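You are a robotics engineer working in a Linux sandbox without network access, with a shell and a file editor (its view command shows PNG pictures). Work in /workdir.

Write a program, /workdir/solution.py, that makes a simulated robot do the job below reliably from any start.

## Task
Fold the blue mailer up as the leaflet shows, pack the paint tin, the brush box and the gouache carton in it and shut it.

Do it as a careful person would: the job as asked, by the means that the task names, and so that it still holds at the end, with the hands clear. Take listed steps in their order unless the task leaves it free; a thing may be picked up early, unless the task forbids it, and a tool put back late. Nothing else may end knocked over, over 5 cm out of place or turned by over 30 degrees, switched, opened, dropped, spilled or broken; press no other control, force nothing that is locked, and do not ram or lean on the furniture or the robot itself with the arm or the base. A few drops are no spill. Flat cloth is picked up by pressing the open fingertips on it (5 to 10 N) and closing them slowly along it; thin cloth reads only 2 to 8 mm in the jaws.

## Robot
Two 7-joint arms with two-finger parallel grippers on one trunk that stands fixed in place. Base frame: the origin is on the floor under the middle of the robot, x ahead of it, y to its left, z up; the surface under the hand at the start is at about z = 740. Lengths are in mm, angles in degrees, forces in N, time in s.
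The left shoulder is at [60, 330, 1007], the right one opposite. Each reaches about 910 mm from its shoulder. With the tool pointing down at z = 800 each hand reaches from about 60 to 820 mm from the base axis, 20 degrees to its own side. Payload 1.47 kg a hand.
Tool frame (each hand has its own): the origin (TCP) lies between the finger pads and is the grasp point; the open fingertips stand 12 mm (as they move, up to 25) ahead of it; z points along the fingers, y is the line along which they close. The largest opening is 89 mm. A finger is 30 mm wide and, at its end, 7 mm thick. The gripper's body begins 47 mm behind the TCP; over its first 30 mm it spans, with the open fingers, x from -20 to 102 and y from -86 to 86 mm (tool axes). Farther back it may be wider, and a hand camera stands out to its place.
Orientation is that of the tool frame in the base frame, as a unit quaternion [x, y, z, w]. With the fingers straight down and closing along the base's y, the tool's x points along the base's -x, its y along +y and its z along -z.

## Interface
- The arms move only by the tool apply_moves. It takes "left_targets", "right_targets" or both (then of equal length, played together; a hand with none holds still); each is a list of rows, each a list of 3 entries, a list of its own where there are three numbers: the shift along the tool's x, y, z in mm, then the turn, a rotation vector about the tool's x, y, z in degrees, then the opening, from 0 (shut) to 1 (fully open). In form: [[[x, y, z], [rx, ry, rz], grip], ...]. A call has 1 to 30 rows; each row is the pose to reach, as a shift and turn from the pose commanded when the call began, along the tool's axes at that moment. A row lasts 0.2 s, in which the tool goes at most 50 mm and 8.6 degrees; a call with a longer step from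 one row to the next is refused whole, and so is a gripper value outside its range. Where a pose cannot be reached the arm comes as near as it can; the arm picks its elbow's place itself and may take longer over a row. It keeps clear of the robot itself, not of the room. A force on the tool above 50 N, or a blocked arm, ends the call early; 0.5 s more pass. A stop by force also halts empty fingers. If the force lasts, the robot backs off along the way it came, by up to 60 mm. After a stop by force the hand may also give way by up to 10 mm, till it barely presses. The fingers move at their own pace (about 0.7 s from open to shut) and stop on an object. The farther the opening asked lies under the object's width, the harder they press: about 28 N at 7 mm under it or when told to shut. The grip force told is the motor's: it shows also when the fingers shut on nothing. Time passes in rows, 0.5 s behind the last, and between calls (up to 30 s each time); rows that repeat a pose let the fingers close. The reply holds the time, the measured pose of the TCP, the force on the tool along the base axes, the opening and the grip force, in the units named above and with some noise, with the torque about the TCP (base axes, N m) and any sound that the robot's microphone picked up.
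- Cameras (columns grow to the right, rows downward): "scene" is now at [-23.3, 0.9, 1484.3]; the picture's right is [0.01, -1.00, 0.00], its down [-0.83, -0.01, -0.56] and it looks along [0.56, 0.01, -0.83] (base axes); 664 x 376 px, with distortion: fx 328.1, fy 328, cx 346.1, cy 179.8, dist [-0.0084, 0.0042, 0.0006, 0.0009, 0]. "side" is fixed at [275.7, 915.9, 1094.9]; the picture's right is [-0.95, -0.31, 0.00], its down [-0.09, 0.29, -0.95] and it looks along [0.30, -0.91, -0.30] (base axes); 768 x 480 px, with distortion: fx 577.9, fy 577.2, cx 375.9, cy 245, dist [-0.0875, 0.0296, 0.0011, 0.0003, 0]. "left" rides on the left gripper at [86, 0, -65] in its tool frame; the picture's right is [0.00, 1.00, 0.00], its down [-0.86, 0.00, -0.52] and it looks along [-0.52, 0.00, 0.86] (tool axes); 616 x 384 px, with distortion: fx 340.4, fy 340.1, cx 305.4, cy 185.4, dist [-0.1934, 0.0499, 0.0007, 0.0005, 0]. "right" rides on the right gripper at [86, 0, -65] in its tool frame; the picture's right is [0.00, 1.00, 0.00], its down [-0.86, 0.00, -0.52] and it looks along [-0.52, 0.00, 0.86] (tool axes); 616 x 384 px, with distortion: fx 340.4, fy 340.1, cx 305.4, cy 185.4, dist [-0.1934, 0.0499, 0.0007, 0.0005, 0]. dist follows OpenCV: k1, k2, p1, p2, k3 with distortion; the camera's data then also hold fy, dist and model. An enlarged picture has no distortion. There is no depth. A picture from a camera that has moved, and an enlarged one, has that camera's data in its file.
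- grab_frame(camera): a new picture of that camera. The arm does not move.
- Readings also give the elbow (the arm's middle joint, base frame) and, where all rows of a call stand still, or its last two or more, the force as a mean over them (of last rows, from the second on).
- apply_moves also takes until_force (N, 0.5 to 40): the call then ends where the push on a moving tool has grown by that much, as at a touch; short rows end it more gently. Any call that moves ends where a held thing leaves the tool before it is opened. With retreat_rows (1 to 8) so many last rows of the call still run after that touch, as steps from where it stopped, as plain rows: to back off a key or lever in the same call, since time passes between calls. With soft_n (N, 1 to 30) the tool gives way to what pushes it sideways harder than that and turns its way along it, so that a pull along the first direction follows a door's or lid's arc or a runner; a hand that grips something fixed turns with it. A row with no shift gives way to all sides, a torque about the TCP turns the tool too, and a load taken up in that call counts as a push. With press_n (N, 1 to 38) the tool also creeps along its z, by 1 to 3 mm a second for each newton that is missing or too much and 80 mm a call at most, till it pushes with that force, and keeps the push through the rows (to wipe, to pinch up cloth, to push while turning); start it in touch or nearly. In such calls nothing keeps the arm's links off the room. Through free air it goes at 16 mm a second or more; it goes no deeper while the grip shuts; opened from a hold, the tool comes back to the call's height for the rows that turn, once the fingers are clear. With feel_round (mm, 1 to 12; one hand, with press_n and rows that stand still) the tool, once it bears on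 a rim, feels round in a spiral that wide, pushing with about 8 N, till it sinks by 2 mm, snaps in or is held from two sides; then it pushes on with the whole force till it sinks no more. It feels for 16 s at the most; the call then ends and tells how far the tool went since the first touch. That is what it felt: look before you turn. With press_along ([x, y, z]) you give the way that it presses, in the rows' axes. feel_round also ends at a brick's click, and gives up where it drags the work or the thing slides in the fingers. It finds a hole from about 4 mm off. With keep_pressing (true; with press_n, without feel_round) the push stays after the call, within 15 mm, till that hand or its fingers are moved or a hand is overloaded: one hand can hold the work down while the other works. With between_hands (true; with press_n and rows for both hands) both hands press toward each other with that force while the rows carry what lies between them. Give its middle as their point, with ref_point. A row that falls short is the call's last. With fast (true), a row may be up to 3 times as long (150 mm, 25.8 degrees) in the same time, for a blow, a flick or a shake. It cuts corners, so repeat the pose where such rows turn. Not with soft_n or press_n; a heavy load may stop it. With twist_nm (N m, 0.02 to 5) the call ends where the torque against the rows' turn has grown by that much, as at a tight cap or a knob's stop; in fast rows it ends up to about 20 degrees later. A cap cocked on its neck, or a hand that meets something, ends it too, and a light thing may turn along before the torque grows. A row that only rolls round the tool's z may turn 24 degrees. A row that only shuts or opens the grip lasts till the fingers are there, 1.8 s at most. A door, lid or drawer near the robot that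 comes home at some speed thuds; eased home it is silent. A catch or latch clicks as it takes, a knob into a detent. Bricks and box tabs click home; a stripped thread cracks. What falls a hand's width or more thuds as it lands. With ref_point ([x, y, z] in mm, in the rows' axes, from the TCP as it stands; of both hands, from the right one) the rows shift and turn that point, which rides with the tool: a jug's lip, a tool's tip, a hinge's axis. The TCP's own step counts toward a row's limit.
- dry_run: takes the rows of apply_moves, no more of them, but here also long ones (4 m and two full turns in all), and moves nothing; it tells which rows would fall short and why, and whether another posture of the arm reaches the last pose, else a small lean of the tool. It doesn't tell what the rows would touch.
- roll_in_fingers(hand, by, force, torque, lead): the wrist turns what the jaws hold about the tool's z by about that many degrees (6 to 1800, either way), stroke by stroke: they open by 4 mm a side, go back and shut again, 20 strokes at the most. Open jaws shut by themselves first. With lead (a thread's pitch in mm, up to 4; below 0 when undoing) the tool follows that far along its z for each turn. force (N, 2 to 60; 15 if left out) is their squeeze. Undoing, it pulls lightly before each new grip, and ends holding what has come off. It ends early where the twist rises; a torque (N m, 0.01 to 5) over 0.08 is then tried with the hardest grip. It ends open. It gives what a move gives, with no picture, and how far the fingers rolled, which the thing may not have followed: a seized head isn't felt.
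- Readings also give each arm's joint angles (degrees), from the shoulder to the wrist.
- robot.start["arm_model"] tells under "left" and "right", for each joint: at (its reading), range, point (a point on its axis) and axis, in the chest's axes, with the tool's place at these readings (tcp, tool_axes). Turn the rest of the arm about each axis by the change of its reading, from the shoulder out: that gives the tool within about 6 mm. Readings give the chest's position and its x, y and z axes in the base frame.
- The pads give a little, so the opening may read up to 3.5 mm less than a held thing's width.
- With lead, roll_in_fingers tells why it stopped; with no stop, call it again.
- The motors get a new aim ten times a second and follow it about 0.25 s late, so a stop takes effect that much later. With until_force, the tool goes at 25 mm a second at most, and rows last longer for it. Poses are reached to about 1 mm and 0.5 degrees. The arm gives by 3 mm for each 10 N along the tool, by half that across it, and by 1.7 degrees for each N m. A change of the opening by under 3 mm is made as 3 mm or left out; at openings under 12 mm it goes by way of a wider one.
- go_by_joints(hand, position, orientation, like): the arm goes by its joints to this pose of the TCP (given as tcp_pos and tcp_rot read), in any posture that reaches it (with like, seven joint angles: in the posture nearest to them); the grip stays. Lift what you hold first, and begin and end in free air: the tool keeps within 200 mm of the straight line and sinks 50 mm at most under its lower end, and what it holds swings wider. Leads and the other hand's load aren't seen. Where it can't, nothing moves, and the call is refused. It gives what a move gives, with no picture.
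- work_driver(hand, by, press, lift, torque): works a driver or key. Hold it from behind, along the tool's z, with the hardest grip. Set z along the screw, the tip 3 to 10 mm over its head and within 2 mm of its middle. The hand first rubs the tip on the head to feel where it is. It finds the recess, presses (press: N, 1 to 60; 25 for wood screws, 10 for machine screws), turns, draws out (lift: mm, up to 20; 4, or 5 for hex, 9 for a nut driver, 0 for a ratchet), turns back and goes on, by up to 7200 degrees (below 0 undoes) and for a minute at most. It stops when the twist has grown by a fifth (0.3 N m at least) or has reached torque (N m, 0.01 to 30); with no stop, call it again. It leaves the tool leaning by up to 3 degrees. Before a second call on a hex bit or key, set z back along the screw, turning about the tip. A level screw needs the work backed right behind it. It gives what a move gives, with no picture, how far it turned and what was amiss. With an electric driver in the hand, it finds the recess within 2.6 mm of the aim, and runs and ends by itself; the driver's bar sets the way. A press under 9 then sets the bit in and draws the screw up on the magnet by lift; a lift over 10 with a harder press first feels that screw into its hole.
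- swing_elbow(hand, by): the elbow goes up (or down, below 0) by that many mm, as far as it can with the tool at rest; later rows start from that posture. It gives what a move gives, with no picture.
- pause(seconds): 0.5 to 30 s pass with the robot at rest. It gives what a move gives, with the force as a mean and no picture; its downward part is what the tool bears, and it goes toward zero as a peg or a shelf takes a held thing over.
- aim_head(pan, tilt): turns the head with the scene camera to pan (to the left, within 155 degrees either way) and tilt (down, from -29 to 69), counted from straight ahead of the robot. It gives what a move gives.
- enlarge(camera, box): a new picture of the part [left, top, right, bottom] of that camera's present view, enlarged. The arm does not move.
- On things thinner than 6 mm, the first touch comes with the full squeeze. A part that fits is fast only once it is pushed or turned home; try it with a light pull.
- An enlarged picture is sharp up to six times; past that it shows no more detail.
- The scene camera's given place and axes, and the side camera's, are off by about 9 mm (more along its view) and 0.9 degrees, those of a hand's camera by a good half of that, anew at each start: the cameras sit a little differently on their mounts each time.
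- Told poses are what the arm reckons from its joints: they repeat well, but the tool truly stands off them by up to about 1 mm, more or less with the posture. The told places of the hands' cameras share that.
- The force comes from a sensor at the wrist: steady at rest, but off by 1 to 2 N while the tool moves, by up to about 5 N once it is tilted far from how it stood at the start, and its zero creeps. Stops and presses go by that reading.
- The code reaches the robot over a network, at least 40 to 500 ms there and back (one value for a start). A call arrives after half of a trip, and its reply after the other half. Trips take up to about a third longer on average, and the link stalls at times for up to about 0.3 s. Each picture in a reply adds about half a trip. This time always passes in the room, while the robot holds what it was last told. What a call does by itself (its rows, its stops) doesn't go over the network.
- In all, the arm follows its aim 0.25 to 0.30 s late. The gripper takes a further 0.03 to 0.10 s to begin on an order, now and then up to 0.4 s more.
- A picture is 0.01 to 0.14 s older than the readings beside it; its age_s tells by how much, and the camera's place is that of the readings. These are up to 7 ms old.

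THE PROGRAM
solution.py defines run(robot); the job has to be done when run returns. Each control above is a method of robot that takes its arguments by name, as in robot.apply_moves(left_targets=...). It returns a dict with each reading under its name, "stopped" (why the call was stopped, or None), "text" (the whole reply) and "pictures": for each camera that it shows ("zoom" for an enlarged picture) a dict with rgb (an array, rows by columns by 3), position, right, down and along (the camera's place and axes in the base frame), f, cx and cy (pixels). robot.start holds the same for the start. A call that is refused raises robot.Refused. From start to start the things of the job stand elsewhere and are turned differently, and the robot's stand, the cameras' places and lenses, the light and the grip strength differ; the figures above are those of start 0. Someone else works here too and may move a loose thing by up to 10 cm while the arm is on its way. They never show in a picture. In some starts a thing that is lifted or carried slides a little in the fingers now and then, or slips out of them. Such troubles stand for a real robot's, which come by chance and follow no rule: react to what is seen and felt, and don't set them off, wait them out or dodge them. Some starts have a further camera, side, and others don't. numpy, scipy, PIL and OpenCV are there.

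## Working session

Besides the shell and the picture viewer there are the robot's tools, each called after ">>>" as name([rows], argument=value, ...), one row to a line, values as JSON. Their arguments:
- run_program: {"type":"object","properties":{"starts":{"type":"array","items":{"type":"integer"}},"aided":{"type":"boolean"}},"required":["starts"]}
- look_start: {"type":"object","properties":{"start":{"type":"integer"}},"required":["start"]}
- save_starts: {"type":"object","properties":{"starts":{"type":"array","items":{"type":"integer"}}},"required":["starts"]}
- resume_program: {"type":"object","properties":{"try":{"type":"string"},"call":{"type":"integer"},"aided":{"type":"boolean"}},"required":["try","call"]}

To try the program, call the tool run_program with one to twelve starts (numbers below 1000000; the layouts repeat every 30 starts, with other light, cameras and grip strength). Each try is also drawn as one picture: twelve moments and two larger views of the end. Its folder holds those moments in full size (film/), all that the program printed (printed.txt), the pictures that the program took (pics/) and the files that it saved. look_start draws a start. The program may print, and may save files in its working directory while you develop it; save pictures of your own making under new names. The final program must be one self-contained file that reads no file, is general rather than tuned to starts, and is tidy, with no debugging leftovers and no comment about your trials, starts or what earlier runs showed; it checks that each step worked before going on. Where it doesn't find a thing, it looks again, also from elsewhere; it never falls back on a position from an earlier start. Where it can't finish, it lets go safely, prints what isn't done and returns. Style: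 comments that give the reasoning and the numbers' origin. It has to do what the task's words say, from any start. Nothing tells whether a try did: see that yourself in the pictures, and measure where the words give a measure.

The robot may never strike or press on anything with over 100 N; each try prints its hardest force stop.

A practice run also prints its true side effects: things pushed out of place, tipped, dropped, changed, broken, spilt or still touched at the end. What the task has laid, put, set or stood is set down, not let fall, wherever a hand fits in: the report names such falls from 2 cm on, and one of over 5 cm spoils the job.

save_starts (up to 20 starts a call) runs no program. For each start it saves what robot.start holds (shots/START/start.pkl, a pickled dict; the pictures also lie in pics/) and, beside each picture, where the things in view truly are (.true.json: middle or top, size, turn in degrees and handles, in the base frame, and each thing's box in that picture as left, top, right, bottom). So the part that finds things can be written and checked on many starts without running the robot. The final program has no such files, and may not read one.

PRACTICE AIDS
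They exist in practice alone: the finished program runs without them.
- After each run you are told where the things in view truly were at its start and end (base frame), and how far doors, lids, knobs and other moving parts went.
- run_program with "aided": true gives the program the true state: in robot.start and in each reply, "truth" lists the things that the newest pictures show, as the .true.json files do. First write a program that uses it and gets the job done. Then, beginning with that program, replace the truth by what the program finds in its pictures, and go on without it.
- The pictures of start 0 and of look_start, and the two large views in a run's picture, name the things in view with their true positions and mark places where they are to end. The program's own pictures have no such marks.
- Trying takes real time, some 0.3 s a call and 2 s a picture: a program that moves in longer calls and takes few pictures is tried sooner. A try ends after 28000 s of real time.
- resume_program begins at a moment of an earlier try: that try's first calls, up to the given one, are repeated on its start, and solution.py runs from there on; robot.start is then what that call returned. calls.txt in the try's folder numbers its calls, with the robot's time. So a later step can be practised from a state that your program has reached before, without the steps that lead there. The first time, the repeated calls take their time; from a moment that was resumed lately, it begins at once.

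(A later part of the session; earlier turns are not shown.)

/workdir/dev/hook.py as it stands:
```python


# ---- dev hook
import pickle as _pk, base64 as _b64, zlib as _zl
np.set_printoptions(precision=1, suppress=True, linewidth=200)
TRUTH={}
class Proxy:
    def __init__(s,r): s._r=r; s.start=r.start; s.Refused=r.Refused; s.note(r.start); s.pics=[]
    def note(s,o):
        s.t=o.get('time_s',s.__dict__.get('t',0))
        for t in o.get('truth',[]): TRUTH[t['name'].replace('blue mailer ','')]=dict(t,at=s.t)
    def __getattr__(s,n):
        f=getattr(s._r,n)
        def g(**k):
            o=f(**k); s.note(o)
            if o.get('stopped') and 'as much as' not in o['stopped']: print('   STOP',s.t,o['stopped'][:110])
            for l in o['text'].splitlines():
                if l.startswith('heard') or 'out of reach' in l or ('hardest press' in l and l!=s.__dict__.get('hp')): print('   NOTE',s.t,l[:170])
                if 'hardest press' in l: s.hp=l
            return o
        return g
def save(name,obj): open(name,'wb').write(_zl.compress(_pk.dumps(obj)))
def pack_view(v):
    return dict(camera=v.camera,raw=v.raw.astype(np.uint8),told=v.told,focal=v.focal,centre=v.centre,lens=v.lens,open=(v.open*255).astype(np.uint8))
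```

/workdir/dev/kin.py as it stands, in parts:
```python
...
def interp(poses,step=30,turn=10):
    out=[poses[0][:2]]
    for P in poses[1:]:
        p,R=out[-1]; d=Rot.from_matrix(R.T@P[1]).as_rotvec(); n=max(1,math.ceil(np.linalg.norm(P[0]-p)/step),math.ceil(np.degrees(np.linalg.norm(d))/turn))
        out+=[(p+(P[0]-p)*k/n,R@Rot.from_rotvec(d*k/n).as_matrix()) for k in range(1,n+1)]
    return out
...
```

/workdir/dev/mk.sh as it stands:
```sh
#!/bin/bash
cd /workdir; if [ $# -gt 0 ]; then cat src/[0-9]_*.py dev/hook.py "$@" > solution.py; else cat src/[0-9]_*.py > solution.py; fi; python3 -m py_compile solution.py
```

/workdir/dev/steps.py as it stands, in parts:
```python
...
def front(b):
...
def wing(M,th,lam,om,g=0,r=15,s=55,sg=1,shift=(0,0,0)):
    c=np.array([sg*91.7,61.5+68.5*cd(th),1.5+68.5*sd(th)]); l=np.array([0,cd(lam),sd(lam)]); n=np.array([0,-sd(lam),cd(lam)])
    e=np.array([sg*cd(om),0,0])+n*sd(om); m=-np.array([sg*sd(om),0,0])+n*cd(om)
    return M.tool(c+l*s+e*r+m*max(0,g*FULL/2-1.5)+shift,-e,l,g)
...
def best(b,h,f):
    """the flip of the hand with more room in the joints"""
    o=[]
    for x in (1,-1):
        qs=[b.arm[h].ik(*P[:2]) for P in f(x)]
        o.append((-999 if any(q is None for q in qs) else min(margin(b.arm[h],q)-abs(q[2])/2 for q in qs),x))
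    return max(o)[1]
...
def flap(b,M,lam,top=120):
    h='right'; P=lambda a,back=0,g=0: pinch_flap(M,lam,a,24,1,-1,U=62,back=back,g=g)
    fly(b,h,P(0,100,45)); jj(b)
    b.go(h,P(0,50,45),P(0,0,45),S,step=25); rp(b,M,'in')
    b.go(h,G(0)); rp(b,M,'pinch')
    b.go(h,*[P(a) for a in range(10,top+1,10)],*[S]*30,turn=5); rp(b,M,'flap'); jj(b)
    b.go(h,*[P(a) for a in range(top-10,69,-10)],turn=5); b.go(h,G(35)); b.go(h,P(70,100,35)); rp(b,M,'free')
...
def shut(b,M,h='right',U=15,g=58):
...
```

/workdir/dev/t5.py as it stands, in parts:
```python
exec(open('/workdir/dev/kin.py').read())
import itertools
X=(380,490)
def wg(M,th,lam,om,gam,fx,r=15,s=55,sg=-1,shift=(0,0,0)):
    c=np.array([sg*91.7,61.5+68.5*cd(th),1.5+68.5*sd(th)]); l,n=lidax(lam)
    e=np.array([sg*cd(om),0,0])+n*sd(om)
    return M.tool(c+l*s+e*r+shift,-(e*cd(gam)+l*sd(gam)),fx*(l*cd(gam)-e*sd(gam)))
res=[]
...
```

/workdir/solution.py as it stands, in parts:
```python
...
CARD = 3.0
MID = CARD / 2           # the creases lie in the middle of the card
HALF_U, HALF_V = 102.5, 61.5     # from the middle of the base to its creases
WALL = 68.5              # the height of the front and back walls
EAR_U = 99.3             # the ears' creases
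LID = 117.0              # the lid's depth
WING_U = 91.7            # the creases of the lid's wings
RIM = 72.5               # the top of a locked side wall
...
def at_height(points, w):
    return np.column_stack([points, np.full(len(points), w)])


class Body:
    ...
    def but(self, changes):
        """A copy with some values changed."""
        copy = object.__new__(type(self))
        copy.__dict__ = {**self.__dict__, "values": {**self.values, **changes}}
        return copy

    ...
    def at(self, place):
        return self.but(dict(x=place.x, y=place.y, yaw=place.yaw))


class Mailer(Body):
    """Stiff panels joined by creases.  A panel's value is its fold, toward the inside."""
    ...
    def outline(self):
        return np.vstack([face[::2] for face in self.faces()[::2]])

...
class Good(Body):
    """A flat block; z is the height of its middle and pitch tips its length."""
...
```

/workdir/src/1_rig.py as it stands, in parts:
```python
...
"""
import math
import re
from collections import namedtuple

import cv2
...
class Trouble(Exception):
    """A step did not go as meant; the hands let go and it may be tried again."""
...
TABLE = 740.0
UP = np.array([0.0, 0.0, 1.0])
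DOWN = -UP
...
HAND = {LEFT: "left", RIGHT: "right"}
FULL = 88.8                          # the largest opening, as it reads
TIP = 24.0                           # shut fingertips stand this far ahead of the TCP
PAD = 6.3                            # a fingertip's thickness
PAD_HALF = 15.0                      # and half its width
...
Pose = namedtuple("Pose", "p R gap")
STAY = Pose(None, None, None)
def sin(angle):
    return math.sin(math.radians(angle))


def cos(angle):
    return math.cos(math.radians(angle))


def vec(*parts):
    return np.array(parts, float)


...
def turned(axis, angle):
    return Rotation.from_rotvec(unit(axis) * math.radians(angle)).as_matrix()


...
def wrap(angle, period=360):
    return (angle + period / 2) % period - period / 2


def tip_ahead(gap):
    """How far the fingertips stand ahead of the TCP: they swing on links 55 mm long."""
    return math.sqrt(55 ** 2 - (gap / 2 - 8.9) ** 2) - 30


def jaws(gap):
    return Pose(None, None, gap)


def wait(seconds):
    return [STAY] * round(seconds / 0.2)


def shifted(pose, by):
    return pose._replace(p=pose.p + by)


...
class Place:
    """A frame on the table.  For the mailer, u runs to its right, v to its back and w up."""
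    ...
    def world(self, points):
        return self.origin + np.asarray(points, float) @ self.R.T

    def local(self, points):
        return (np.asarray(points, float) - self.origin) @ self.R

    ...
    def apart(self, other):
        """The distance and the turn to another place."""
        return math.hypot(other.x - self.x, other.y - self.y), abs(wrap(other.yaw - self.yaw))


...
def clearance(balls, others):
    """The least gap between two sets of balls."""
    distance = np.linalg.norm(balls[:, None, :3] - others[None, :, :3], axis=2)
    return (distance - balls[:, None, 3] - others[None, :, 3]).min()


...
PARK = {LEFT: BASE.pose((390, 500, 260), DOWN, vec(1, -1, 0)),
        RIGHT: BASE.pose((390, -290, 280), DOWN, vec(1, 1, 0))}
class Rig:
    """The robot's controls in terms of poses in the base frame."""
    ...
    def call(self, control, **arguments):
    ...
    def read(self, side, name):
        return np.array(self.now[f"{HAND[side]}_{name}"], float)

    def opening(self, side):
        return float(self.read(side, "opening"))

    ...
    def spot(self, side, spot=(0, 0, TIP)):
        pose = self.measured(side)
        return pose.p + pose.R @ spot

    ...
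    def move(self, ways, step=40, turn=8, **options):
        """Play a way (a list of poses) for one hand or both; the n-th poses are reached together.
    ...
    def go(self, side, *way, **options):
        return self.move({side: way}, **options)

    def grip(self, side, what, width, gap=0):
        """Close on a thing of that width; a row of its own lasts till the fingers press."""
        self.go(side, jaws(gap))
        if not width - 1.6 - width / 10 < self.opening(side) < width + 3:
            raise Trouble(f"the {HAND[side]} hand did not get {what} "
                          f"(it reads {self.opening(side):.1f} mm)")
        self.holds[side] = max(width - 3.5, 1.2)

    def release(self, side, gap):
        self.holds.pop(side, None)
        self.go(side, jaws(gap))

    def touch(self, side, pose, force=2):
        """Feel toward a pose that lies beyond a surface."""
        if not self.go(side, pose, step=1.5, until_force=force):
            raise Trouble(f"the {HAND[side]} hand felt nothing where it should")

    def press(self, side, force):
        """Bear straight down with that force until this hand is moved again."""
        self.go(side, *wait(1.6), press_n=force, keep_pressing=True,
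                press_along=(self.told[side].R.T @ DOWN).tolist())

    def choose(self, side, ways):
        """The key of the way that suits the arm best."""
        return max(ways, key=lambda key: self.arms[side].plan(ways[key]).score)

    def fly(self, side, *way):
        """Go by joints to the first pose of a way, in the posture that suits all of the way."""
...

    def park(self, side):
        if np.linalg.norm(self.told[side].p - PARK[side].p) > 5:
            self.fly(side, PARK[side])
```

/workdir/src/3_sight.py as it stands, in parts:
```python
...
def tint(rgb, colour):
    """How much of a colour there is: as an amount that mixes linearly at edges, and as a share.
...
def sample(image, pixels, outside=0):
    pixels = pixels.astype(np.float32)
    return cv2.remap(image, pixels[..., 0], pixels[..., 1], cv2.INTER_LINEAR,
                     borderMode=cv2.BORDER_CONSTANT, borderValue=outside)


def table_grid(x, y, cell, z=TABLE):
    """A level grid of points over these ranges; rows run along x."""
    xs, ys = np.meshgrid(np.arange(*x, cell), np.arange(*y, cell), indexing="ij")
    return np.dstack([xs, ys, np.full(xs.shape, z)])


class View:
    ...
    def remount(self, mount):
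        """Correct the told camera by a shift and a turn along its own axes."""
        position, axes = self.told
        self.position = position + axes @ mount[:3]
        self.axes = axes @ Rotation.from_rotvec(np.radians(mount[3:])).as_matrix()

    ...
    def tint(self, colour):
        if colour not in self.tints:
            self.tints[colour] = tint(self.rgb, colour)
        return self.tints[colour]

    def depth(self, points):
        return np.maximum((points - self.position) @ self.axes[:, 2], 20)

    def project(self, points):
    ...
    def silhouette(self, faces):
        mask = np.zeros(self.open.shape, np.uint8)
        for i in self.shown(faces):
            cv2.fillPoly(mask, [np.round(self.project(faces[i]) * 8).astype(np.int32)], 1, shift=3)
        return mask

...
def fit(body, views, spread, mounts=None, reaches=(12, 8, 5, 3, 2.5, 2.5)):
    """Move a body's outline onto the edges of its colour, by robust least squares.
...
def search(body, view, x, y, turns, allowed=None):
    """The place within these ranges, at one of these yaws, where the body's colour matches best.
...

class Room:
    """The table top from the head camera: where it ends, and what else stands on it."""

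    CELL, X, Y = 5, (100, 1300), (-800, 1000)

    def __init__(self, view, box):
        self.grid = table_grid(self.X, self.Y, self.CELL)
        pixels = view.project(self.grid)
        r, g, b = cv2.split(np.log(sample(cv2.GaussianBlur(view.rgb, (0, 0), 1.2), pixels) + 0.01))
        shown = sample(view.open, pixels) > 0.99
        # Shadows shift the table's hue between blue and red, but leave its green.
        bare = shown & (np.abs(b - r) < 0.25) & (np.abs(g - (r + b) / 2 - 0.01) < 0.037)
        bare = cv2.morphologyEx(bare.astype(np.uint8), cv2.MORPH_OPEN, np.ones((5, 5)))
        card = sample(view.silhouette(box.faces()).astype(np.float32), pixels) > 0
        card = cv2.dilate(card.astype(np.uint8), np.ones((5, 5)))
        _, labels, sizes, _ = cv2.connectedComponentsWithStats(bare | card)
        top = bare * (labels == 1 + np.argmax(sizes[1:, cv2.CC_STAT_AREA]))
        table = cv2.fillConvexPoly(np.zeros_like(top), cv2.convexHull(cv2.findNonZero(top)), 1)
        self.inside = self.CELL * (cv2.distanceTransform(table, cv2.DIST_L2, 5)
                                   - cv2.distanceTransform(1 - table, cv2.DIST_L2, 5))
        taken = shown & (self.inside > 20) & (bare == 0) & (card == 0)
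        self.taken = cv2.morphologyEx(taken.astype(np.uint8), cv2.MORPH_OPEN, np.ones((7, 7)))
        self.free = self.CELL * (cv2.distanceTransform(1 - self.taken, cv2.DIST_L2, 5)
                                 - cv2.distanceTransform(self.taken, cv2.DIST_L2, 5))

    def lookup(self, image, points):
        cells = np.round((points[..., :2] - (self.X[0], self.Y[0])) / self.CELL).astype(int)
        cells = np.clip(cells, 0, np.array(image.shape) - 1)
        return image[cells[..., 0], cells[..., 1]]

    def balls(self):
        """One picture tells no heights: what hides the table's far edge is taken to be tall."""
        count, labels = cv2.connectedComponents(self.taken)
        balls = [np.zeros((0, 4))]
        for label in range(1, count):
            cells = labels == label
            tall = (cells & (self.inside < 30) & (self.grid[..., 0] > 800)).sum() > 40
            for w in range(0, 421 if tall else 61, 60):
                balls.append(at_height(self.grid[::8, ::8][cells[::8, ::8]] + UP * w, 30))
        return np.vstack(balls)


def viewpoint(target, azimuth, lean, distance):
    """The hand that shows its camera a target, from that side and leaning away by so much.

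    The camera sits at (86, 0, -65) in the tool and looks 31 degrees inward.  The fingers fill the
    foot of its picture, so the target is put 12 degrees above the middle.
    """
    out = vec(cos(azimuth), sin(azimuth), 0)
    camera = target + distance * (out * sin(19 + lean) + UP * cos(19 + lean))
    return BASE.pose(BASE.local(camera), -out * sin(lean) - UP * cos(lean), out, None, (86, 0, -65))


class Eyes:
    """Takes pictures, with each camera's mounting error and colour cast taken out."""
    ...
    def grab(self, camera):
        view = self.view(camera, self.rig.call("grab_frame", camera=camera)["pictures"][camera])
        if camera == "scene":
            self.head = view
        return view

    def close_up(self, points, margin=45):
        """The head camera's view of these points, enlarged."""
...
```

```bash
cd /workdir; python3 - <<'E'
p='src/1_rig.py'; s=open(p).read()
s=s.replace('''    def choose(self, side, ways):
        """The key of the way that suits the arm best."""
        return max(ways, key=lambda key: self.arms[side].plan(ways[key]).score)
''','''    def pause(self, seconds):
        self.call("pause", seconds=seconds)

    def rate(self, side, way):
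        """How well a way suits an arm, and keeps it off the other arm; it should be above zero."""
        plan = self.arms[side].plan(way)
        if plan.postures is None:
            return plan.score
        other = self.balls(-side)
        gap = min(clearance(self.arms[side].balls(q, 40), other) for q in plan.postures)
        return plan.score - max(0, 15 - gap)
''')
open(p,'w').write(s)

p='src/3_sight.py'; s=open(p).read()
s=s.replace('''    def __init__(self, view, box):
        self.grid = table_grid(self.X, self.Y, self.CELL)
        pixels = view.project(self.grid)
        r, g, b = cv2.split(np.log(sample(cv2.GaussianBlur(view.rgb, (0, 0), 1.2), pixels) + 0.01))
        shown = sample(view.open, pixels) > 0.99
        # Shadows shift the table's hue between blue and red, but leave its green.
        bare = shown & (np.abs(b - r) < 0.25) & (np.abs(g - (r + b) / 2 - 0.01) < 0.037)
        bare = cv2.morphologyEx(bare.astype(np.uint8), cv2.MORPH_OPEN, np.ones((5, 5)))
        card = sample(view.silhouette(box.faces()).astype(np.float32), pixels) > 0
''','''    def __init__(self, views, box):
        self.grid = table_grid(self.X, self.Y, self.CELL)
        shown, bare, card = np.zeros((3, *self.grid.shape[:2]), bool)
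        for view in views:               # the arms hide other parts in each
            pixels = view.project(self.grid)
            r, g, b = cv2.split(np.log(sample(cv2.GaussianBlur(view.rgb, (0, 0), 1.2), pixels) + 0.01))
            seen = sample(view.open, pixels) > 0.99
            shown |= seen
            # Shadows shift the table's hue between blue and red, but leave its green.
            bare |= seen & (np.abs(b - r) < 0.25) & (np.abs(g - (r + b) / 2 - 0.01) < 0.037)
            card |= sample(view.silhouette(box.faces()).astype(np.float32), pixels) > 0
        bare = cv2.morphologyEx(bare.astype(np.uint8), cv2.MORPH_OPEN, np.ones((5, 5)))
''')
s=s.replace('''class Room:
''','''def scan(body, views, spread):
    """Try each of these values over a wide range, and keep what covers most of the colour."""
    worth = [(2 * view.tint(body.colour)[1] - 1) * view.open
             * (view.depth(body.place.origin) / view.focal[0]) ** 2 for view in views]      # mm2
    start = body
    for name in list(spread) * 2:
        def score(value):
            faces = body.but({name: value}).faces()
            cover = sum(pixels[view.silhouette(faces) > 0].sum() for view, pixels in zip(views, worth))
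            return cover - 40 * ((value - start[name]) / spread[name]) ** 2        # settles ties

        body = body.but({name: max(start[name] + spread[name] * np.linspace(-3, 3, 19), key=score)})
    return body


class Room:
''')
open(p,'w').write(s)
E
cat > src/4_job.py <<'E'


# --------------------------------------------------------------------- keeping track of the work

PLACE_SPREAD = dict(x=15, y=15, yaw=6)

# Where the mailer is to lie for each kind of work, so that both arms have room in their joints,
# and the points (u, v) that the working hand or the mailer come low over there.
STATIONS = {
    "back": (Place(450, 245, -66), [(-240, 170), (-240, 260)]),
    LEFT: (Place(460, 170, -50), [(-358, -60), (-358, 30), (-260, 140)]),
    RIGHT: (Place(450, 290, -90), [(358, -60), (358, 30), (260, 140)]),
    "pack": (Place(440, 130, -90), [(-90, 235), (0, 240), (90, 235)])}


class Hold(namedtuple("Hold", "side facing place")):
    """A hand on the front wall, 45 mm to its own side of the middle; facing is its camera's side."""

    def pose(self, angle=90, r=46, gap=None, lift=0):
        """With the wall folded by that angle, and the fingertips r from its crease."""
        out = vec(0, -cos(angle), sin(angle))
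        return self.place.pose(vec(45 * self.side, -HALF_V, MID + lift) + r * out, -out,
                               vec(self.facing, 0, 0), gap)


class Job:
    """What is known of the mailer and the room, and which hand holds the mailer."""

    def __init__(self, robot):
        self.rig = Rig(robot)
        self.eyes = Eyes(self.rig)
        self.box = self.room = self.held = None
        self.front_at_rest = 0
        self.stations = {}

    def expect(self, folds):
        self.box = self.box.but(folds)

    def look(self, folds=None, hands=()):
        """Fit the mailer to new pictures: its place, and the folds given with their spreads."""
        folds = folds or {}
        box = self.box
        views = [self.eyes.grab(HAND[side]) for side in hands]
        for again in (False, True):
            if again:                    # it has been moved: search all round
                wide = self.eyes.grab("scene")
                for reach, turn in ((200, 60), (40, 10)):
                    box, _ = search(box, wide, box["x"] + vec(-reach, reach), box["y"] + vec(-reach, reach),
                                    box["yaw"] + np.linspace(-turn, turn, 13))
            seen = views + [self.eyes.close_up(box.outline())]
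            found = fit(scan(box, seen, folds), seen, {**PLACE_SPREAD, **folds})
            if found.support > 0.7:
                self.box = found.body
                return self.box
        raise Trouble("the mailer does not look as it should")

    def confirm(self, place):
        """A last look before a contact, since someone may have moved the mailer meanwhile."""
        shift, turn = self.look().place.apart(place)
        if shift > 5 or turn > 2.5:
            raise Trouble(f"the mailer is {shift:.0f} mm and {turn:.0f} degrees off its place")

    def room_at(self, place, shape):
        """How far points (u, v, w) of the mailer keep from other things and from the robot's
        stand, and its base from the table's edge."""
        points = place.world(shape)
        base = place.world([(u, v, 0) for u in (-HALF_U, HALF_U) for v in (-HALF_V, HALF_V)])
        return min(self.room.lookup(self.room.free, points).min(), points[:, 0].min() - 175,
                   self.room.lookup(self.room.inside, base).min() + 5)

    def shape(self):
        return self.box.place.local(self.box.outline())

    def station(self, name):
        """The place with enough room that is nearest to the wished one."""
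        if name not in self.stations:
            wish, low = STATIONS[name]
            shape = np.vstack([self.shape(), at_height(low, 0)])

            def cost(place):
                shift, turn = place.apart(wish)
                return shift + 6 * turn + 15 * max(0, 25 - self.room_at(place, shape))

            self.stations[name] = min(
                (Place(wish.x + dx, wish.y + dy, wish.yaw + turn) for dx in range(-130, 131, 10)
                 for dy in range(-90, 106, 15) for turn in (-7, 0, 7)), key=cost)
        return self.stations[name]

    def path(self, goal):
        """Places on the way to a goal, bent aside so that the mailer brushes nothing."""
        here, shape = self.box.place, self.shape()
        start = vec(here.x, here.y, here.yaw)
        change = vec(goal.x - here.x, goal.y - here.y, wrap(goal.yaw - here.yaw))

        def places(bend):
            return [Place(*(start + change * t + 4 * t * (1 - t) * vec(*bend)))
                    for t in np.linspace(0, 1, 13)]

        def cost(bend):
            tight = [max(0, 20 - self.room_at(place, shape)) for place in places(bend)]
            return np.linalg.norm(bend) + 10 * sum(tight)

        return places(min(itertools.product((0, -30, -60, -90), (0, -40, 40, 80), (0, -15, 15)), key=cost))

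    def carrying(self, side, facing, goal):
        """The way of a hand that slides the mailer to a goal, with its front a little raised."""
        angle = min(self.front_at_rest + 20, 90)
        return ([Hold(side, facing, place).pose(angle, 49) for place in self.path(goal)]
                + [Hold(side, facing, goal).pose()])

    def taking(self, side, facing, goal):
        """The way of a hand to the front wall, and on with it."""
        hold, angle = Hold(side, facing, self.box.place), min(self.box["front"] + 10, 90)
        return [hold.pose(angle, r, 60) for r in (135, 95, 43)], self.carrying(side, facing, goal)

    def hold(self, side, facing, station):
        """Have the mailer at a station, with that hand holding its front wall upright."""
        rig, goal = self.rig, self.station(station)
        if self.held == (side, facing, goal):
            return
        if self.held and self.held[:2] != (side, facing):
            self.leave_wall()
        if self.held:
            self.carry(side, facing, goal)
            return
        self.look({"front": 12})
        if rig.rate(side, sum(self.taking(side, facing, goal), [])) < 0:
            other = max((-1, 1), key=lambda f: rig.rate(-side, sum(self.taking(-side, f, goal), [])))
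            self.take_wall(-side, other, goal)
            self.leave_wall()
            self.look({"front": 12})
        self.take_wall(side, facing, goal)

    def take_wall(self, side, facing, goal):
        rig, place = self.rig, self.box.place
        self.front_at_rest = self.box["front"]
        (above, near, on), onward = self.taking(side, facing, goal)
        rig.park(-side)
        rig.fly(side, above, on, *onward)
        rig.go(side, near)
        self.confirm(place)
        rig.go(side, on, STAY, step=20)
        rig.grip(side, "the front wall", CARD)
        self.held = Hold(side, facing, place)
        self.carry(side, facing, goal)

    def carry(self, side, facing, goal):
        way = self.carrying(side, facing, goal)
        self.held = None
        self.rig.go(side, *way, step=25, turn=6)
        self.held = Hold(side, facing, goal)
        self.box = self.box.at(goal).but({"front": 90})
        self.confirm(goal)

    def leave_wall(self):
        """Ease the wall back to where it rests, so that it does not flick the mailer, and let go."""
        hold, self.held = self.held, None
        angle = min(self.front_at_rest + 8, 90)
        self.rig.go(hold.side, hold.pose(angle, 44), turn=6)
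        self.rig.release(hold.side, 45)
        self.rig.go(hold.side, hold.pose(angle, 135))
        self.expect({"front": self.front_at_rest})
        self.rig.park(hold.side)

    def let_go(self):
        """After trouble: open the hands, draw them back along their fingers, and park them."""
        rig = self.rig

        def withdraw(side):
            if self.held and self.held.side == side:
                self.leave_wall()
            elif rig.spot(side)[2] < TABLE + 220 and not rig.parked(side):
                pinching = side in rig.holds
                rig.release(side, min(rig.opening(side) + 25, FULL) if pinching else rig.opening(side))
                back = shifted(rig.told[side], -70 * rig.told[side].R[:, 2])
                rig.go(side, back, shifted(back, 40 * UP), step=20)

        holder = self.held.side if self.held else LEFT
        for action, side in itertools.product((withdraw, rig.park), (-holder, holder)):
            try:
                action(side)
            except Trouble as trouble:
                print(f"While letting go: {trouble}")
        self.held = None
E
cat > src/5_fold.py <<'E'


# ------------------------------------------------------------------------------ folding the tray

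def survey(job):
    """Find the flat mailer and use it, a large target of known size, to true up the cameras."""
    rig, eyes = job.rig, job.eyes
    rig.call("aim_head", pan=3, tilt=54)
    for side in (RIGHT, LEFT):
        rig.park(side)
    eyes.mounts = {camera: np.zeros(6) for camera in eyes.mounts}
    wide = [eyes.grab("scene")]
    box, contrast = search(Mailer(500, 150, -90), wide[0], (250, 750), (-200, 550), range(-180, 180, 10))
    if contrast < 0.4:
        raise Trouble("the mailer is not to be seen")
    job.box = fit(box, wide, PLACE_SPREAD, reaches=(20, 12, 8, 5)).body
    job.room = Room(wide, job.box)
    rig.things = lambda: [job.box.balls(), job.room.balls()]
    views = [eyes.close_up(job.box.outline())]
    # A camera's offset shows when its hand turns, and its skew when the hand shifts or leans.
    middle = job.box.place.world((0, 40, 0))
    for side, looks in ((LEFT, ((95, 15, 400, 60), (10, 0, 350, 0), (-85, -5, 370, -60))),
                        (RIGHT, ((-75, 25, 430, -40), (-15, 0, 350, -130)))):
        for azimuth, lean, distance, aside in looks:
            pose = viewpoint(middle + (0, aside, 0), azimuth, lean, distance)
            if rig.rate(side, [pose]) > 0:
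                rig.fly(side, pose)
                rig.pause(0.5)
                views.append(eyes.grab(HAND[side]))
        wide.append(eyes.grab("scene"))          # shows what the parked hand was hiding
        rig.park(side)
    found = fit(job.box, views, dict(x=30, y=30, yaw=5), eyes.mounts, reaches=(25, 20, 12, 8, 5, 3, 2.5, 2.5))
    if found.support < 0.85 or max(found.doubt["x"], found.doubt["y"]) > 2:
        raise Trouble("the cameras disagree about the mailer")
    for view in wide:
        view.remount(eyes.mounts["scene"])
    job.box = found.body
    job.room = Room(wide, job.box)


def fold_front(job):
    """One hand bears on the base.  The other slides its shut fingertips along the table against
    the front wall's edge, which rides up on them, and sweeps the wall over."""
    rig = job.rig
    if job.look({"front": 20})["front"] > 42:
        return
    place = job.box.place

    def bearing(side, u, facing, lean, w):
        # It leans to its own side, out of the other hand's way, on a corner of its pads.
        return place.pose((u, 35, w), vec(-side * sin(lean), 0, -cos(lean)), vec(facing, 0, 0), 0,
                          (PAD_HALF * side * facing, 0, TIP))

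    def pushing(u, facing, v, w, lean=0):
        return place.pose((u, v, w), vec(0, sin(lean), -cos(lean)), vec(facing, 0, 0), 0,
                          (0, -PAD * facing, TIP))

    def sweep(u, facing, table):
        # The arc stays under the wall's edge; at its end the hand leans, to clear the wall's top.
        return [pushing(u, facing, -HALF_V - 57 * cos(a) - MID * sin(a),
                        table + np.interp(a, (40, 70), (61, 58)) * sin(a), np.interp(a, (50, 90), (0, 25)))
                for a in range(0, 106, 5)]

    choices = []
    for side, u in itertools.product(HAND, (45, -45)):
        folds = {f: rig.arms[side].plan([pushing(u, f, -160, 100)] + sweep(u, f, 0)[::7]) for f in (1, -1)}
        for facing, lean in ((side, 20), (-side, 20), (side, 35)):
            bear = rig.arms[-side].plan([bearing(-side, u, facing, lean, w) for w in (100, 3)])
            for f, fold in folds.items():
                if min(bear.score, fold.score) > -10:
                    balls = rig.arms[-side].balls(bear.postures[-1], 0)
                    gap = min(clearance(rig.arms[side].balls(q, 0), balls) for q in fold.postures)
                    choices.append((min(gap, 20) + min(bear.score, fold.score, 20) - lean / 10,
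                                    side, u, f, facing, lean))
    if not choices:
        raise Trouble("the mailer lies out of reach")
    _, folder, u, f, facing, lean = max(choices)
    holder = -folder
    bear, push = partial(bearing, holder, u, facing, lean), partial(pushing, u, f)

    rig.move({side: [jaws(0)] for side in HAND})
    rig.fly(folder, push(-160, 100), *sweep(u, f, 0)[::7])
    rig.fly(holder, bear(100), bear(3))
    rig.move({holder: [bear(25)], folder: [push(-142, 25)]})
    job.confirm(place)
    rig.move({holder: [bear(10)], folder: [push(-138, 7)]})
    rig.touch(holder, bear(-12))
    rig.touch(folder, push(-138, -15))
    table = place.local(rig.spot(folder))[2]
    rig.press(holder, 30)
    rig.go(folder, push(-136, table - 1.2), push(-119, table - 1.2), STAY, step=2.5)
    arc = sweep(u, f, table)
    rig.go(folder, *arc[1:9], step=2.5)
    rig.go(folder, *arc[9:], *wait(3), step=6)
    rig.go(folder, push(-110, 70, 25), push(-130, 130, 10), step=20)
    rig.go(holder, bear(30), bear(110))
    for side in (holder, folder):
        rig.park(side)
    job.expect({"front": 55})
    if job.look({"front": 20})["front"] < 42:
        raise Trouble(f"the front wall stands at {job.box['front']:.0f} degrees only")


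def lid_axes(slope):
    """Along the lid away from its crease, and out of its inner face."""
    return vec(0, cos(slope), sin(slope)), vec(0, -sin(slope), cos(slope))


def on_lid(s, slope, back=90):
    """The point of the lid's middle line that is s from its crease."""
    return vec(0, HALF_V + WALL * cos(back), MID + WALL * sin(back)) + s * lid_axes(slope)[0]


def on_wing(place, side, at, slope, fold, r, slant, facing, gap=None):
    """Fingers astride a wing, their tips r out from its crease abreast of a point of the lid.

    The hand slants toward the lid's far edge, and its camera faces that edge or (-1) the near one.
    """
    along, inward = lid_axes(slope)
    out = vec(side * cos(fold), 0, 0) + inward * sin(fold)
    return place.pose(at + (side * WING_U, 0, 0) + r * out, -out * cos(slant) - along * sin(slant),
                      facing * along, gap)


def drawn_back(pose, by):
    return shifted(pose, -by * pose.R[:, 2])


def fold_back(job):
    """The back wall has no free edge, so it is steered by the lid's left wing.

    To stay upright it has to be folded to 158 degrees, with the lid kept standing above it.
    """
    rig = job.rig
    job.hold(RIGHT, -1, "back")
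    hold, folds = job.held, {"back": 30, "lid": 20, "left wing": 15}
    box = job.look(folds)
    if box["back"] > 84:
        return
    place = box.place

    def pinch(back, slope, fold, gap=None):
        return on_wing(place, LEFT, on_lid(80, slope, back), slope, fold, 19, 15, -1, gap)

    def scoop(gap, by=(0, 0, 0)):
        # The lower finger's pad stays where the wing is to come to lie, 40 degrees up.
        return shifted(pinch(0, 0, 40, gap), place.R @ (by + max(gap / 2 - MID, 0) * vec(sin(40), 0, cos(40))))

    def folded(back):
        return pinch(back, np.interp(back, (0, 40, 110, 158), (0, 85, 90, 105)),
                     np.interp(back, (15, 45), (40, 0)))

    rising = [folded(back) for back in range(5, 111, 5)]
    over = [folded(back) for back in np.linspace(116, 158, 8)]
    if box["back"] < 20:
        # The holder lifts the whole sheet, and lays its wing down on the lower finger.
        rig.fly(LEFT, scoop(40, (-90, 0, 80)), scoop(40), *rising[::3], over[-1])
        rig.move({RIGHT: [hold.pose(job.front_at_rest + 3, lift=60)], LEFT: [scoop(40, (-90, 0, -2))]})
        rig.go(LEFT, scoop(40, (-25, 0, -2)), step=15)
        rig.move({RIGHT: [hold.pose(95, 45)], LEFT: [scoop(40)]}, step=10)
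        rig.go(LEFT, scoop(27), scoop(18), STAY, scoop(0)._replace(gap=None))
    else:
        start = pinch(box["back"], box.slope, box["left wing"], 45)
        rising = [folded(back) for back in range(5 * round(box["back"] / 5), 111, 5)]
        rig.fly(LEFT, drawn_back(start, 90), start, *rising[::3], over[-1])
        rig.move({RIGHT: [hold.pose(95, 45)], LEFT: [drawn_back(start, 60), start, STAY]}, step=20)
    rig.grip(LEFT, "the lid's wing", CARD)
    job.expect({"back": 60, "lid": 0})
    rig.go(LEFT, *rising, STAY, turn=6)
    rig.go(RIGHT, hold.pose(57, 45))                # out of the way of the lid
    rig.go(LEFT, *over, STAY, STAY, turn=6)
    # The arm gives under the crease's force: make up for it, but stay under 28 N.
    crease = over[-1].R.T @ (place.world(on_lid(0, 0, 158) + (-WING_U, 0, 0)) - over[-1].p)
    for _ in range(2):
        rig.pause(4)
        short = place.local(rig.spot(LEFT, crease))[2] - on_lid(0, 0, 158)[2]
        more = min(short, 0.8 * (28 - rig.read(LEFT, "force")[2]))
        if more > 1:
            rig.go(LEFT, shifted(rig.told[LEFT], more * DOWN), STAY, step=4)
    rig.pause(4)
    # On the way back the wing is bent the other way, which takes out the set that it got.
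    rig.go(LEFT, pinch(135, 100, 0), pinch(120, 95, 0), pinch(105, 85, 0), pinch(90, 76, -25), *wait(1.2),
           pinch(90, 78, 0), STAY)
    rig.go(RIGHT, hold.pose())
    rig.release(LEFT, 50)
    rig.go(LEFT, drawn_back(rig.told[LEFT], 110))
    job.expect({"back": 88, "lid": -10, "left back ear": -35, "right back ear": -35})
    if job.look({"back": 6, "lid": 8, "left wing": 8}, [LEFT])["back"] < 84:
        raise Trouble(f"the back wall stands at {job.box['back']:.0f} degrees only")


def leaning(place, side, u, v, w, lean, gap=0):
    """A hand that leans outward, with its jaws across a side wall and its camera to the front.

    The point, with u counted toward that side, is the tip of the inner finger's back.
    """
    return place.pose((side * u, v, w), vec(-side * sin(lean), 0, -cos(lean)), vec(0, -1, 0), gap,
                      (0, side * (gap / 2 + PAD), tip_ahead(gap)))


def fold_ear(job, side, wall):
    """Sweep an ear round its upright crease to 125 degrees; it stays at about 80."""
    rig = job.rig
    job.hold(-side, -1, side)
    place, end = job.box.place, 1 if wall == "back" else -1

    def finger(out, inward, w=17):
        return leaning(place, side, EAR_U + out, end * (HALF_V + MID - inward), w, 46)

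    behind = -54 if wall == "back" else -26       # folding the back wall bent its ears backward
    way = [finger(100, behind, 50), finger(70, behind), finger(36, behind)]
    arc = [finger(*point) for point in ((40, -10), (35, 17), (19, 33), (1, 40), (-15, 44), (-32, 44))]
    rig.go(side, jaws(0))
    rig.fly(side, shifted(way[0], 40 * UP), *way, *arc)
    rig.go(side, *way, STAY)
    rig.go(side, *arc, step=10)
    rig.pause(6)
    loaded = rig.read(side, "force")
    rig.go(side, finger(20, 40), finger(100, 40, 60), *wait(0.8))
    job.expect({f"{HAND[side]} {wall} ear": 80})
    if np.linalg.norm(loaded - rig.read(side, "force")) < 0.6:
        raise Trouble("the finger did not feel the ear")


def lock_side(job, side):
    """Raise the outer wall, roll the inner one down over the ears and push its tabs home."""
    rig = job.rig
    job.hold(-side, -side if side == LEFT else -1, side)
    hold, place = job.held, job.box.place

    def finger(u, w, lean=50, gap=0):
        return leaning(place, side, u, -15, w, lean, gap)

    up = [finger(HALF_U + 128 * cos(a) + MID * sin(a), MID + 128 * sin(a)) for a in range(10, 91, 10)]
    # On the way over, the hand rights itself and opens, so that it comes down astride the wall.
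    over = [finger(100 - 48 * sin(a), 75 + 48 * cos(a), 50 * (1 - a / 90), min(a, 75)) for a in range(0, 91, 15)]
    down = finger(55, 32, 0, 75)
    rig.go(side, jaws(0))
    rig.fly(side, finger(275, 90), finger(270, 12), *up[::4], *over[::3], down)
    # The holder rolls the tray by 5 degrees about its far side, to let the finger under the flap.
    level = hold.pose()
    roll, pivot = turned(place.R[:, 1], -5 * side), place.world((-side * HALF_U, 0, 0))
    rig.move({side: [finger(275, 60), finger(270, 12)],
              -side: [Pose(pivot + roll @ (level.p - pivot), roll @ level.R, None)]})
    rig.go(side, finger(232, 12), step=20)
    rig.go(-side, level)
    rig.go(side, *up, STAY, step=15)
    rig.go(side, *over, STAY, step=12)
    clicks = rig.clicks
    rig.go(side, finger(55, 55, 0, 75), STAY, down, STAY, step=8)
    for gap in (30, 18, 13, 10):                  # the double wall is 10 mm thick
        rig.go(side, jaws(gap), *wait(0.8))
    rig.go(side, shifted(rig.told[side], 8 * DOWN), STAY, STAY, step=2)
    rig.release(side, 27)
    rig.go(side, shifted(rig.told[side], 120 * UP))
    rig.park(side)
    name = HAND[side]
    job.expect({f"{name} {panel}": 90 for panel in ("outer wall", "wall top", "inner wall", "front ear", "back ear")})
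    job.expect({"back": 90})
    box = job.look({f"{name} outer wall": 15, "lid": 8})
    if rig.clicks < clicks + 2 or box[f"{name} outer wall"] < 80:
        raise Trouble("the tabs did not click home")
    job.front_at_rest = 90
E
cat > src/6_pack.py <<'E'


# ----------------------------------------------------------------------------------- packing

BOARD = 9.0              # the thickness of the board that the goods lie on
BITE = 11.0              # how far the fingertips reach down a good's sides

# The lid's wings come down nearly to the floor in front, so the long brush box goes to the back.
# The carton lies before it, and the tin on both: side by side there would be no room for fingers.
BRUSH_BOX = Good("the brush box", "green", 160, 36, 16)
CARTON = Good("the gouache carton", "white", 90, 26, 17)
TIN = Good("the paint tin", "red", 125, 52, 16)


def open_lid(job):
    """Bend the lid back until it stays at about 40 degrees, clear of the hand that packs."""
    rig = job.rig
    job.hold(RIGHT, 1, "pack")
    box = job.look({"lid": 15})
    place = box.place

    def way(facing):
        slopes = np.linspace(max(box.slope + 20, 100), -5, 12)
        return [place.pose(on_lid(s, slope) + (-50, -PAD_HALF, 0), DOWN, vec(0, facing, 0), 0)
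                for s, slope in [(210, slopes[0])] + [(150, slope) for slope in slopes]]

    if box.slope > 48:
        poses = way(max((-1, 1), key=lambda f: rig.rate(LEFT, way(f)[::4]) - 10 * f))
        rig.go(LEFT, jaws(0))
        rig.fly(LEFT, *poses[::4])
        rig.go(LEFT, *poses, step=25)
        rig.pause(3)
        rig.go(LEFT, *poses[:3:-2], shifted(poses[3], 50 * UP))
        rig.park(LEFT)
        job.expect({"lid": -52})
    job.leave_wall()
    if job.look({"lid": 12, "flap": 12, "left wing": 10, "right wing": 10}).slope > 52:
        raise Trouble("the lid does not stay open")


def find(job, good):
    """Search all of the table for a good, and fit it to an enlarged picture."""
    room, eyes = job.room, job.eyes
    good = good.but(dict(x=500.0, y=-100.0, z=TABLE + BOARD + good.height / 2))
    good, _ = search(good, eyes.grab("scene"), (220, 850), (-500, 500), range(0, 180, 12),
                     lambda points: room.lookup(room.low, points))
    view = eyes.close_up(np.vstack(good.faces()), 70)
    good, _ = search(good, view, good["x"] + vec(-30, 30), good["y"] + vec(-30, 30),
                     good["yaw"] + np.arange(-15, 16, 3))
    found = fit(good, [view], PLACE_SPREAD, reaches=(6, 4, 3, 2.5))
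    if found.support < 0.55:
        raise Trouble(f"{good.name} is not to be seen")
    return found.body, view


def over_good(place, good, v, w, facing, gap=None, u=0):
    """A hand with its jaws across a good's width; the point is between its fingertips."""
    return place.pose((u, v, w), DOWN, vec(facing, 0, 0), gap, (0, 0, tip_ahead(good.width)))


def pack(job, good, v, floor):
    """Take a good by its middle and set it down in the tray, v from the middle, on that height."""
    rig, eyes = job.rig, job.eyes
    rig.park(RIGHT)
    place = job.look().place
    good, view = find(job, good)
    down = floor + good.height - BITE
    high = RIM + good.height - BITE + 20

    def way(facing, turn):
        lying = Place(good["x"], good["y"], good["yaw"] + turn)
        top = good["z"] + good.height / 2 - TABLE
        return ([over_good(lying, good, 0, w, facing) for w in (top + 60, top - BITE, high)]
                + [over_good(place, good, v, w, facing) for w in (high, down)])

    facing, turn = max(itertools.product((1, -1), (0, 180)), key=lambda key: rig.rate(RIGHT, way(*key))
                       - abs(wrap(good["yaw"] + key[1] - place.yaw)) / 20)
    rig.go(RIGHT, jaws(min(good.width + 24, FULL)))
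    rig.fly(RIGHT, *way(facing, turn))
    rig.pause(0.5)
    # The hand's camera gives the height too, and shows whether the good is still there.
    found = fit(good, [view, eyes.grab("right")], dict(x=8, y=8, yaw=4, z=8), reaches=(8, 6, 4, 3, 2.5))
    if found.support < 0.7:
        raise Trouble(f"{good.name} is no longer there")
    good = found.body
    above, on, lifted, over, _ = way(facing, turn)
    rig.go(RIGHT, shifted(on, 22 * UP), step=25)
    if rig.go(RIGHT, on, step=5, until_force=6):
        raise Trouble(f"the fingers came down on something beside {good.name}")
    rig.grip(RIGHT, good.name, good.width, good.width - 5)
    rig.go(RIGHT, lifted, over, STAY, step=25)
    place = job.look().place
    rig.go(RIGHT, over_good(place, good, v, high, facing), over_good(place, good, v, down + 22, facing), STAY, step=20)
    rig.go(RIGHT, over_good(place, good, v, down - 8, facing), step=3, until_force=3)
    rig.release(RIGHT, good.width + 6)
    rig.go(RIGHT, over_good(place, good, v, 130, facing), step=20)


def shove_back(job):
    """Fingers cannot set the brush box against the back wall, so they push it there."""
    rig = job.rig
    place = job.look().place

    def way(facing):
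        return [place.pose((0, v, w), DOWN, vec(0, facing, 0), 55, (0, 0, tip_ahead(55)))
                for v, w in ((-38, 140), (-38, 90), (-38, 9), (6, 9), (0, 9), (0, 140))]

    above, near, down, pushed, back, out = way(max((-1, 1), key=lambda f: rig.rate(RIGHT, way(f)) - 10 * f))
    rig.fly(RIGHT, above, down)
    rig.go(RIGHT, near)
    job.confirm(place)
    rig.go(RIGHT, down, STAY, step=20)
    rig.go(RIGHT, pushed, STAY, step=6)
    rig.go(RIGHT, back, out, step=25)


# ---------------------------------------------------------------------------------- shutting

def fold_flap(job):
    """Pinch the tuck flap's right corner and fold it to 120 degrees; it stays at about 70."""
    rig = job.rig
    rig.park(RIGHT)
    box = job.look({"lid": 8, "flap": 25})
    if box["flap"] > 58:
        return
    place, slope = box.place, box.slope

    def pinch(fold, gap=None):
        along = lid_axes(slope + fold)[0]
        return place.pose(on_lid(LID, slope) + 30 * along + (62, 0, 0),
                          -vec(cos(24), 0, 0) - along * sin(24), -along, gap)

    start = pinch(box["flap"], 45)
    turning = [pinch(fold) for fold in np.linspace(box["flap"], 120, 13)]
    rig.fly(RIGHT, drawn_back(start, 100), *turning[::3])
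    rig.go(RIGHT, drawn_back(start, 55), step=25)
    job.confirm(place)
    rig.go(RIGHT, start, STAY, step=25)
    rig.grip(RIGHT, "the tuck flap", CARD)
    rig.go(RIGHT, *turning, *wait(6), turn=5)
    rig.go(RIGHT, *(pinch(fold) for fold in range(110, 69, -10)), turn=5)
    rig.release(RIGHT, 35)
    rig.go(RIGHT, drawn_back(rig.told[RIGHT], 100))
    rig.park(RIGHT)
    job.expect({"flap": 69})
    if job.look({"lid": 8, "flap": 15})["flap"] < 58:
        raise Trouble(f"the tuck flap stands at {job.box['flap']:.0f} degrees only")


def fold_wings(job):
    """Fold both wings flat on the lid, so that they stay a little past square, and raise the lid.

    One hand or the other always has hold of the lid, for the tray would slide away from a push.
    """
    rig = job.rig
    box = job.look({"lid": 8, "left wing": 30, "right wing": 30})
    place, slope = box.place, box.slope

    def pinch(side, fold, slope=slope, gap=None):
        return on_wing(place, side, on_lid(71, slope), slope, fold, 25, 18, 1, gap)

    def astride(side, u, gap, slope=slope, spare=0):
        # One finger lies along the lid's outside, as an anvil; the other sweeps the wing.
        along, inward = lid_axes(slope)
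        return place.pose(on_lid(71, slope) + (gap / 2 - MID - spare) * inward + (side * u, 0, 0),
                          vec(-side, 0, 0), -along, gap, (0, 0, tip_ahead(gap)))

    def sweep(side, fold, slope=slope):
        return astride(side, WING_U + 40 * cos(fold) + MID * sin(fold),
                       40 * sin(fold) + MID * (1 - cos(fold)), slope)

    def flat(side, slope):
        return astride(side, 54, 9, slope)._replace(gap=0)

    starts = {side: pinch(side, box[f"{HAND[side]} wing"], gap=45) for side in HAND}
    turning = {side: [pinch(side, fold, 28) for fold in np.linspace(box[f"{HAND[side]} wing"], 90, 10)[1:]]
               for side in HAND}
    for side in HAND:
        rig.fly(side, drawn_back(starts[side], 90), starts[side], *turning[side][2::3])
    rig.move({side: [drawn_back(starts[side], 55)] for side in HAND}, step=25)
    job.confirm(place)
    rig.move({side: [starts[side], STAY] for side in HAND}, step=25)
    rig.move({side: [jaws(0)] for side in HAND})
    for side in HAND:
        rig.grip(side, "the lid's wing", CARD)
    # A first fold leaves the wings at 50 degrees, which the open jaws can span.
    rig.move({side: turning[side] + wait(2) for side in HAND}, turn=5)
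    rig.move({side: [pinch(side, fold, 28) for fold in (80, 70, 60)] + [pinch(side, 50)] for side in HAND}, turn=5)
    job.expect({"left wing": 50, "right wing": 50})
    for side in (RIGHT, LEFT):
        rig.release(side, 30)
        rig.go(side, drawn_back(rig.told[side], 70))
        rig.fly(side, astride(side, 190, 46, spare=4), *(flat(side, s) for s in (slope, 80, 125)))
        rig.go(side, astride(side, 130, 46, spare=4), step=20)
        rig.go(side, astride(side, 92, 43, spare=1), step=8)
        rig.go(side, *(sweep(side, fold) for fold in (100, 110, 120, 130, 137, 144, 150, 156, 162)), STAY,
               flat(side, slope), step=5)
        rig.grip(side, "the wing flat on the lid", 2 * CARD)
    # Taken on to 125 degrees, the lid stays about upright.
    rig.move({side: [flat(side, s) for s in np.linspace(slope, 125, 12)] + wait(4) for side in HAND}, turn=5)
    rig.move({side: [flat(side, s) for s in np.linspace(125, 101, 4)] for side in HAND}, turn=5)
    job.expect({"lid": 8, "left wing": 103, "right wing": 103})
    for side in (LEFT, RIGHT):
        rig.holds.pop(side)
        rig.go(side, *(sweep(side, fold, 101) for fold in range(160, 95, -10)), astride(side, 110, 46, 101, 2), step=6)
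        rig.go(side, astride(side, 170, 46, 101, 4), astride(side, 220, 46, 101, 4))
    for side in HAND:
        rig.park(side)
    box = job.look({"lid": 8, "flap": 8, "left wing": 12, "right wing": 12})
    if min(box["left wing"], box["right wing"]) < 90:
        raise Trouble("a wing would not clear its side wall")


def shut_lid(job):
    """Bring the lid down with one finger on it and one on the flap, which steers the flap inside."""
    rig = job.rig
    box = job.look({"lid": 8, "flap": 8})
    place, gap = box.place, 58

    def steadying(u, w):
        return place.pose((-u, -15, w), vec(sin(20), 0, -cos(20)), vec(-1, 0, 0), 0, (-PAD_HALF, 0, TIP))

    def on_flap(slope, fold, r):
        along, inward = lid_axes(slope + fold)
        return place.pose(on_lid(LID, slope) + r * along - MID * inward + (15, gap / 2, 0), DOWN, vec(1, 0, 0),
                          gap, (0, 0, tip_ahead(gap)))

    def on_top(slope, s, deeper=0):
        return place.pose(on_lid(s, slope) - MID * lid_axes(slope)[1] + (15, -gap / 2, -deeper), DOWN,
                          vec(1, 0, 0), gap, (0, 0, tip_ahead(gap)))

    rig.go(LEFT, jaws(0))
    rig.fly(LEFT, steadying(220, 150), steadying(97, 70))
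    rig.go(LEFT, steadying(130, 100))
    job.confirm(place)
    rig.go(LEFT, steadying(97, 84), STAY)
    rig.touch(LEFT, steadying(97, 55))
    rig.press(LEFT, 12)
    start = on_flap(box.slope, box["flap"], 45)
    tuck = [on_flap(*corner) for corner in ((108, 77, 44), (120, 86, 42), (135, 98, 38), (142, 106, 35),
                                            (150, 111, 30), (158, 108, 23))]
    home = [on_top(*corner) for corner in ((163, 62), (170, 78), (178, 85), (180, 85, 3), (180, 85, 6))]
    rig.go(RIGHT, jaws(gap))
    rig.fly(RIGHT, shifted(start, place.R @ (150, 0, 70)), start, *tuck[::2], home[-1])
    rig.go(RIGHT, shifted(start, 60 * UP), start, STAY)
    rig.go(RIGHT, *tuck, step=6)
    rig.go(RIGHT, *home, STAY, step=4)
    rig.pause(8)
    rig.go(RIGHT, on_top(180, 85, -70), step=10)
    rig.go(LEFT, steadying(110, 110), steadying(160, 170))
    job.expect({"lid": 90, "flap": 90, "left wing": 92, "right wing": 92})
    for side in HAND:
        rig.park(side)
    if job.look({"lid": 10}).slope < 174:
        raise Trouble(f"the lid stands {180 - job.box.slope:.0f} degrees open")


# ----------------------------------------------------------------------------------- the job

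TRIES = 4

STEPS = (
    ("finding the mailer", survey),
    ("folding up the front wall", fold_front),
    ("folding up the back wall", fold_back),
    *((f"folding in the {HAND[side]} {wall} ear", partial(fold_ear, side=side, wall=wall))
      for side in (LEFT, RIGHT) for wall in ("back", "front")),
    *((f"locking the {HAND[side]} side wall", partial(lock_side, side=side)) for side in (RIGHT, LEFT)),
    ("opening the lid wide", open_lid),
    ("packing the brush box", partial(pack, good=BRUSH_BOX, v=0, floor=CARD)),
    ("pushing the brush box to the back", shove_back),
    ("packing the gouache carton", partial(pack, good=CARTON, v=-2, floor=CARD)),
    ("packing the paint tin", partial(pack, good=TIN, v=4, floor=CARD + CARTON.height)),
    ("folding the tuck flap", fold_flap),
    ("folding the lid's wings", fold_wings),
    ("shutting the lid", shut_lid))


def run(robot):
    job = Job(robot)
    for number, (name, step) in enumerate(STEPS):
        for _ in range(TRIES):
            try:
                step(job)
                break
            except Trouble as trouble:
                print(f"Trouble in {name}: {trouble}.")
                job.let_go()
        else:
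            print("Not done: " + ", ".join(name for name, _ in STEPS[number:]) + ".")
            return
    print("The mailer is folded, packed and shut.")
E
python3 - <<'E'
p='/workdir/src/1_rig.py'; s=open(p).read()
s=s.replace("import math\nimport re\nfrom collections import namedtuple\n","import itertools\nimport math\nimport re\nfrom collections import namedtuple\nfrom functools import partial\n")
s=s.replace('''    def park(self, side):
        if np.linalg.norm(self.told[side].p - PARK[side].p) > 5:
''','''    def parked(self, side):
        return np.linalg.norm(self.told[side].p - PARK[side].p) < 5

    def park(self, side):
        if not self.parked(side):
''')
open(p,'w').write(s)
p='/workdir/src/3_sight.py'; s=open(p).read()
s=s.replace('''                                 - cv2.distanceTransform(self.taken, cv2.DIST_L2, 5))
''','''                                 - cv2.distanceTransform(self.taken, cv2.DIST_L2, 5))
        # One picture tells no heights: what hides the table's far edge is taken to be tall.
        count, labels = cv2.connectedComponents(self.taken)
        far = (self.inside < 30) & (self.grid[..., 0] > 800)
        tall = np.isin(labels, [label for label in range(1, count) if (far & (labels == label)).sum() > 40])
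        self.low = (self.inside > 0) & (cv2.dilate(tall.astype(np.uint8), np.ones((9, 9))) == 0)
        points = self.grid[::8, ::8]
        self.balls = np.vstack([at_height(points[cells[::8, ::8] > 0] + UP * w, 30)
                                for cells, top in ((self.taken, 60), (tall, 420)) for w in range(0, top + 1, 60)])
''')
i=s.index('    def balls(self):\n        """One picture tells'); j=s.index('def viewpoint')
s=s[:i].rstrip()+'\n\n\n'+s[j:]
open(p,'w').write(s)
p='/workdir/src/5_fold.py'; s=open(p).read()
s=s.replace("job.room.balls()","job.room.balls"); open(p,'w').write(s)
E
dev/mk.sh; wc -l solution.py
```

```text
1677 solution.py
```

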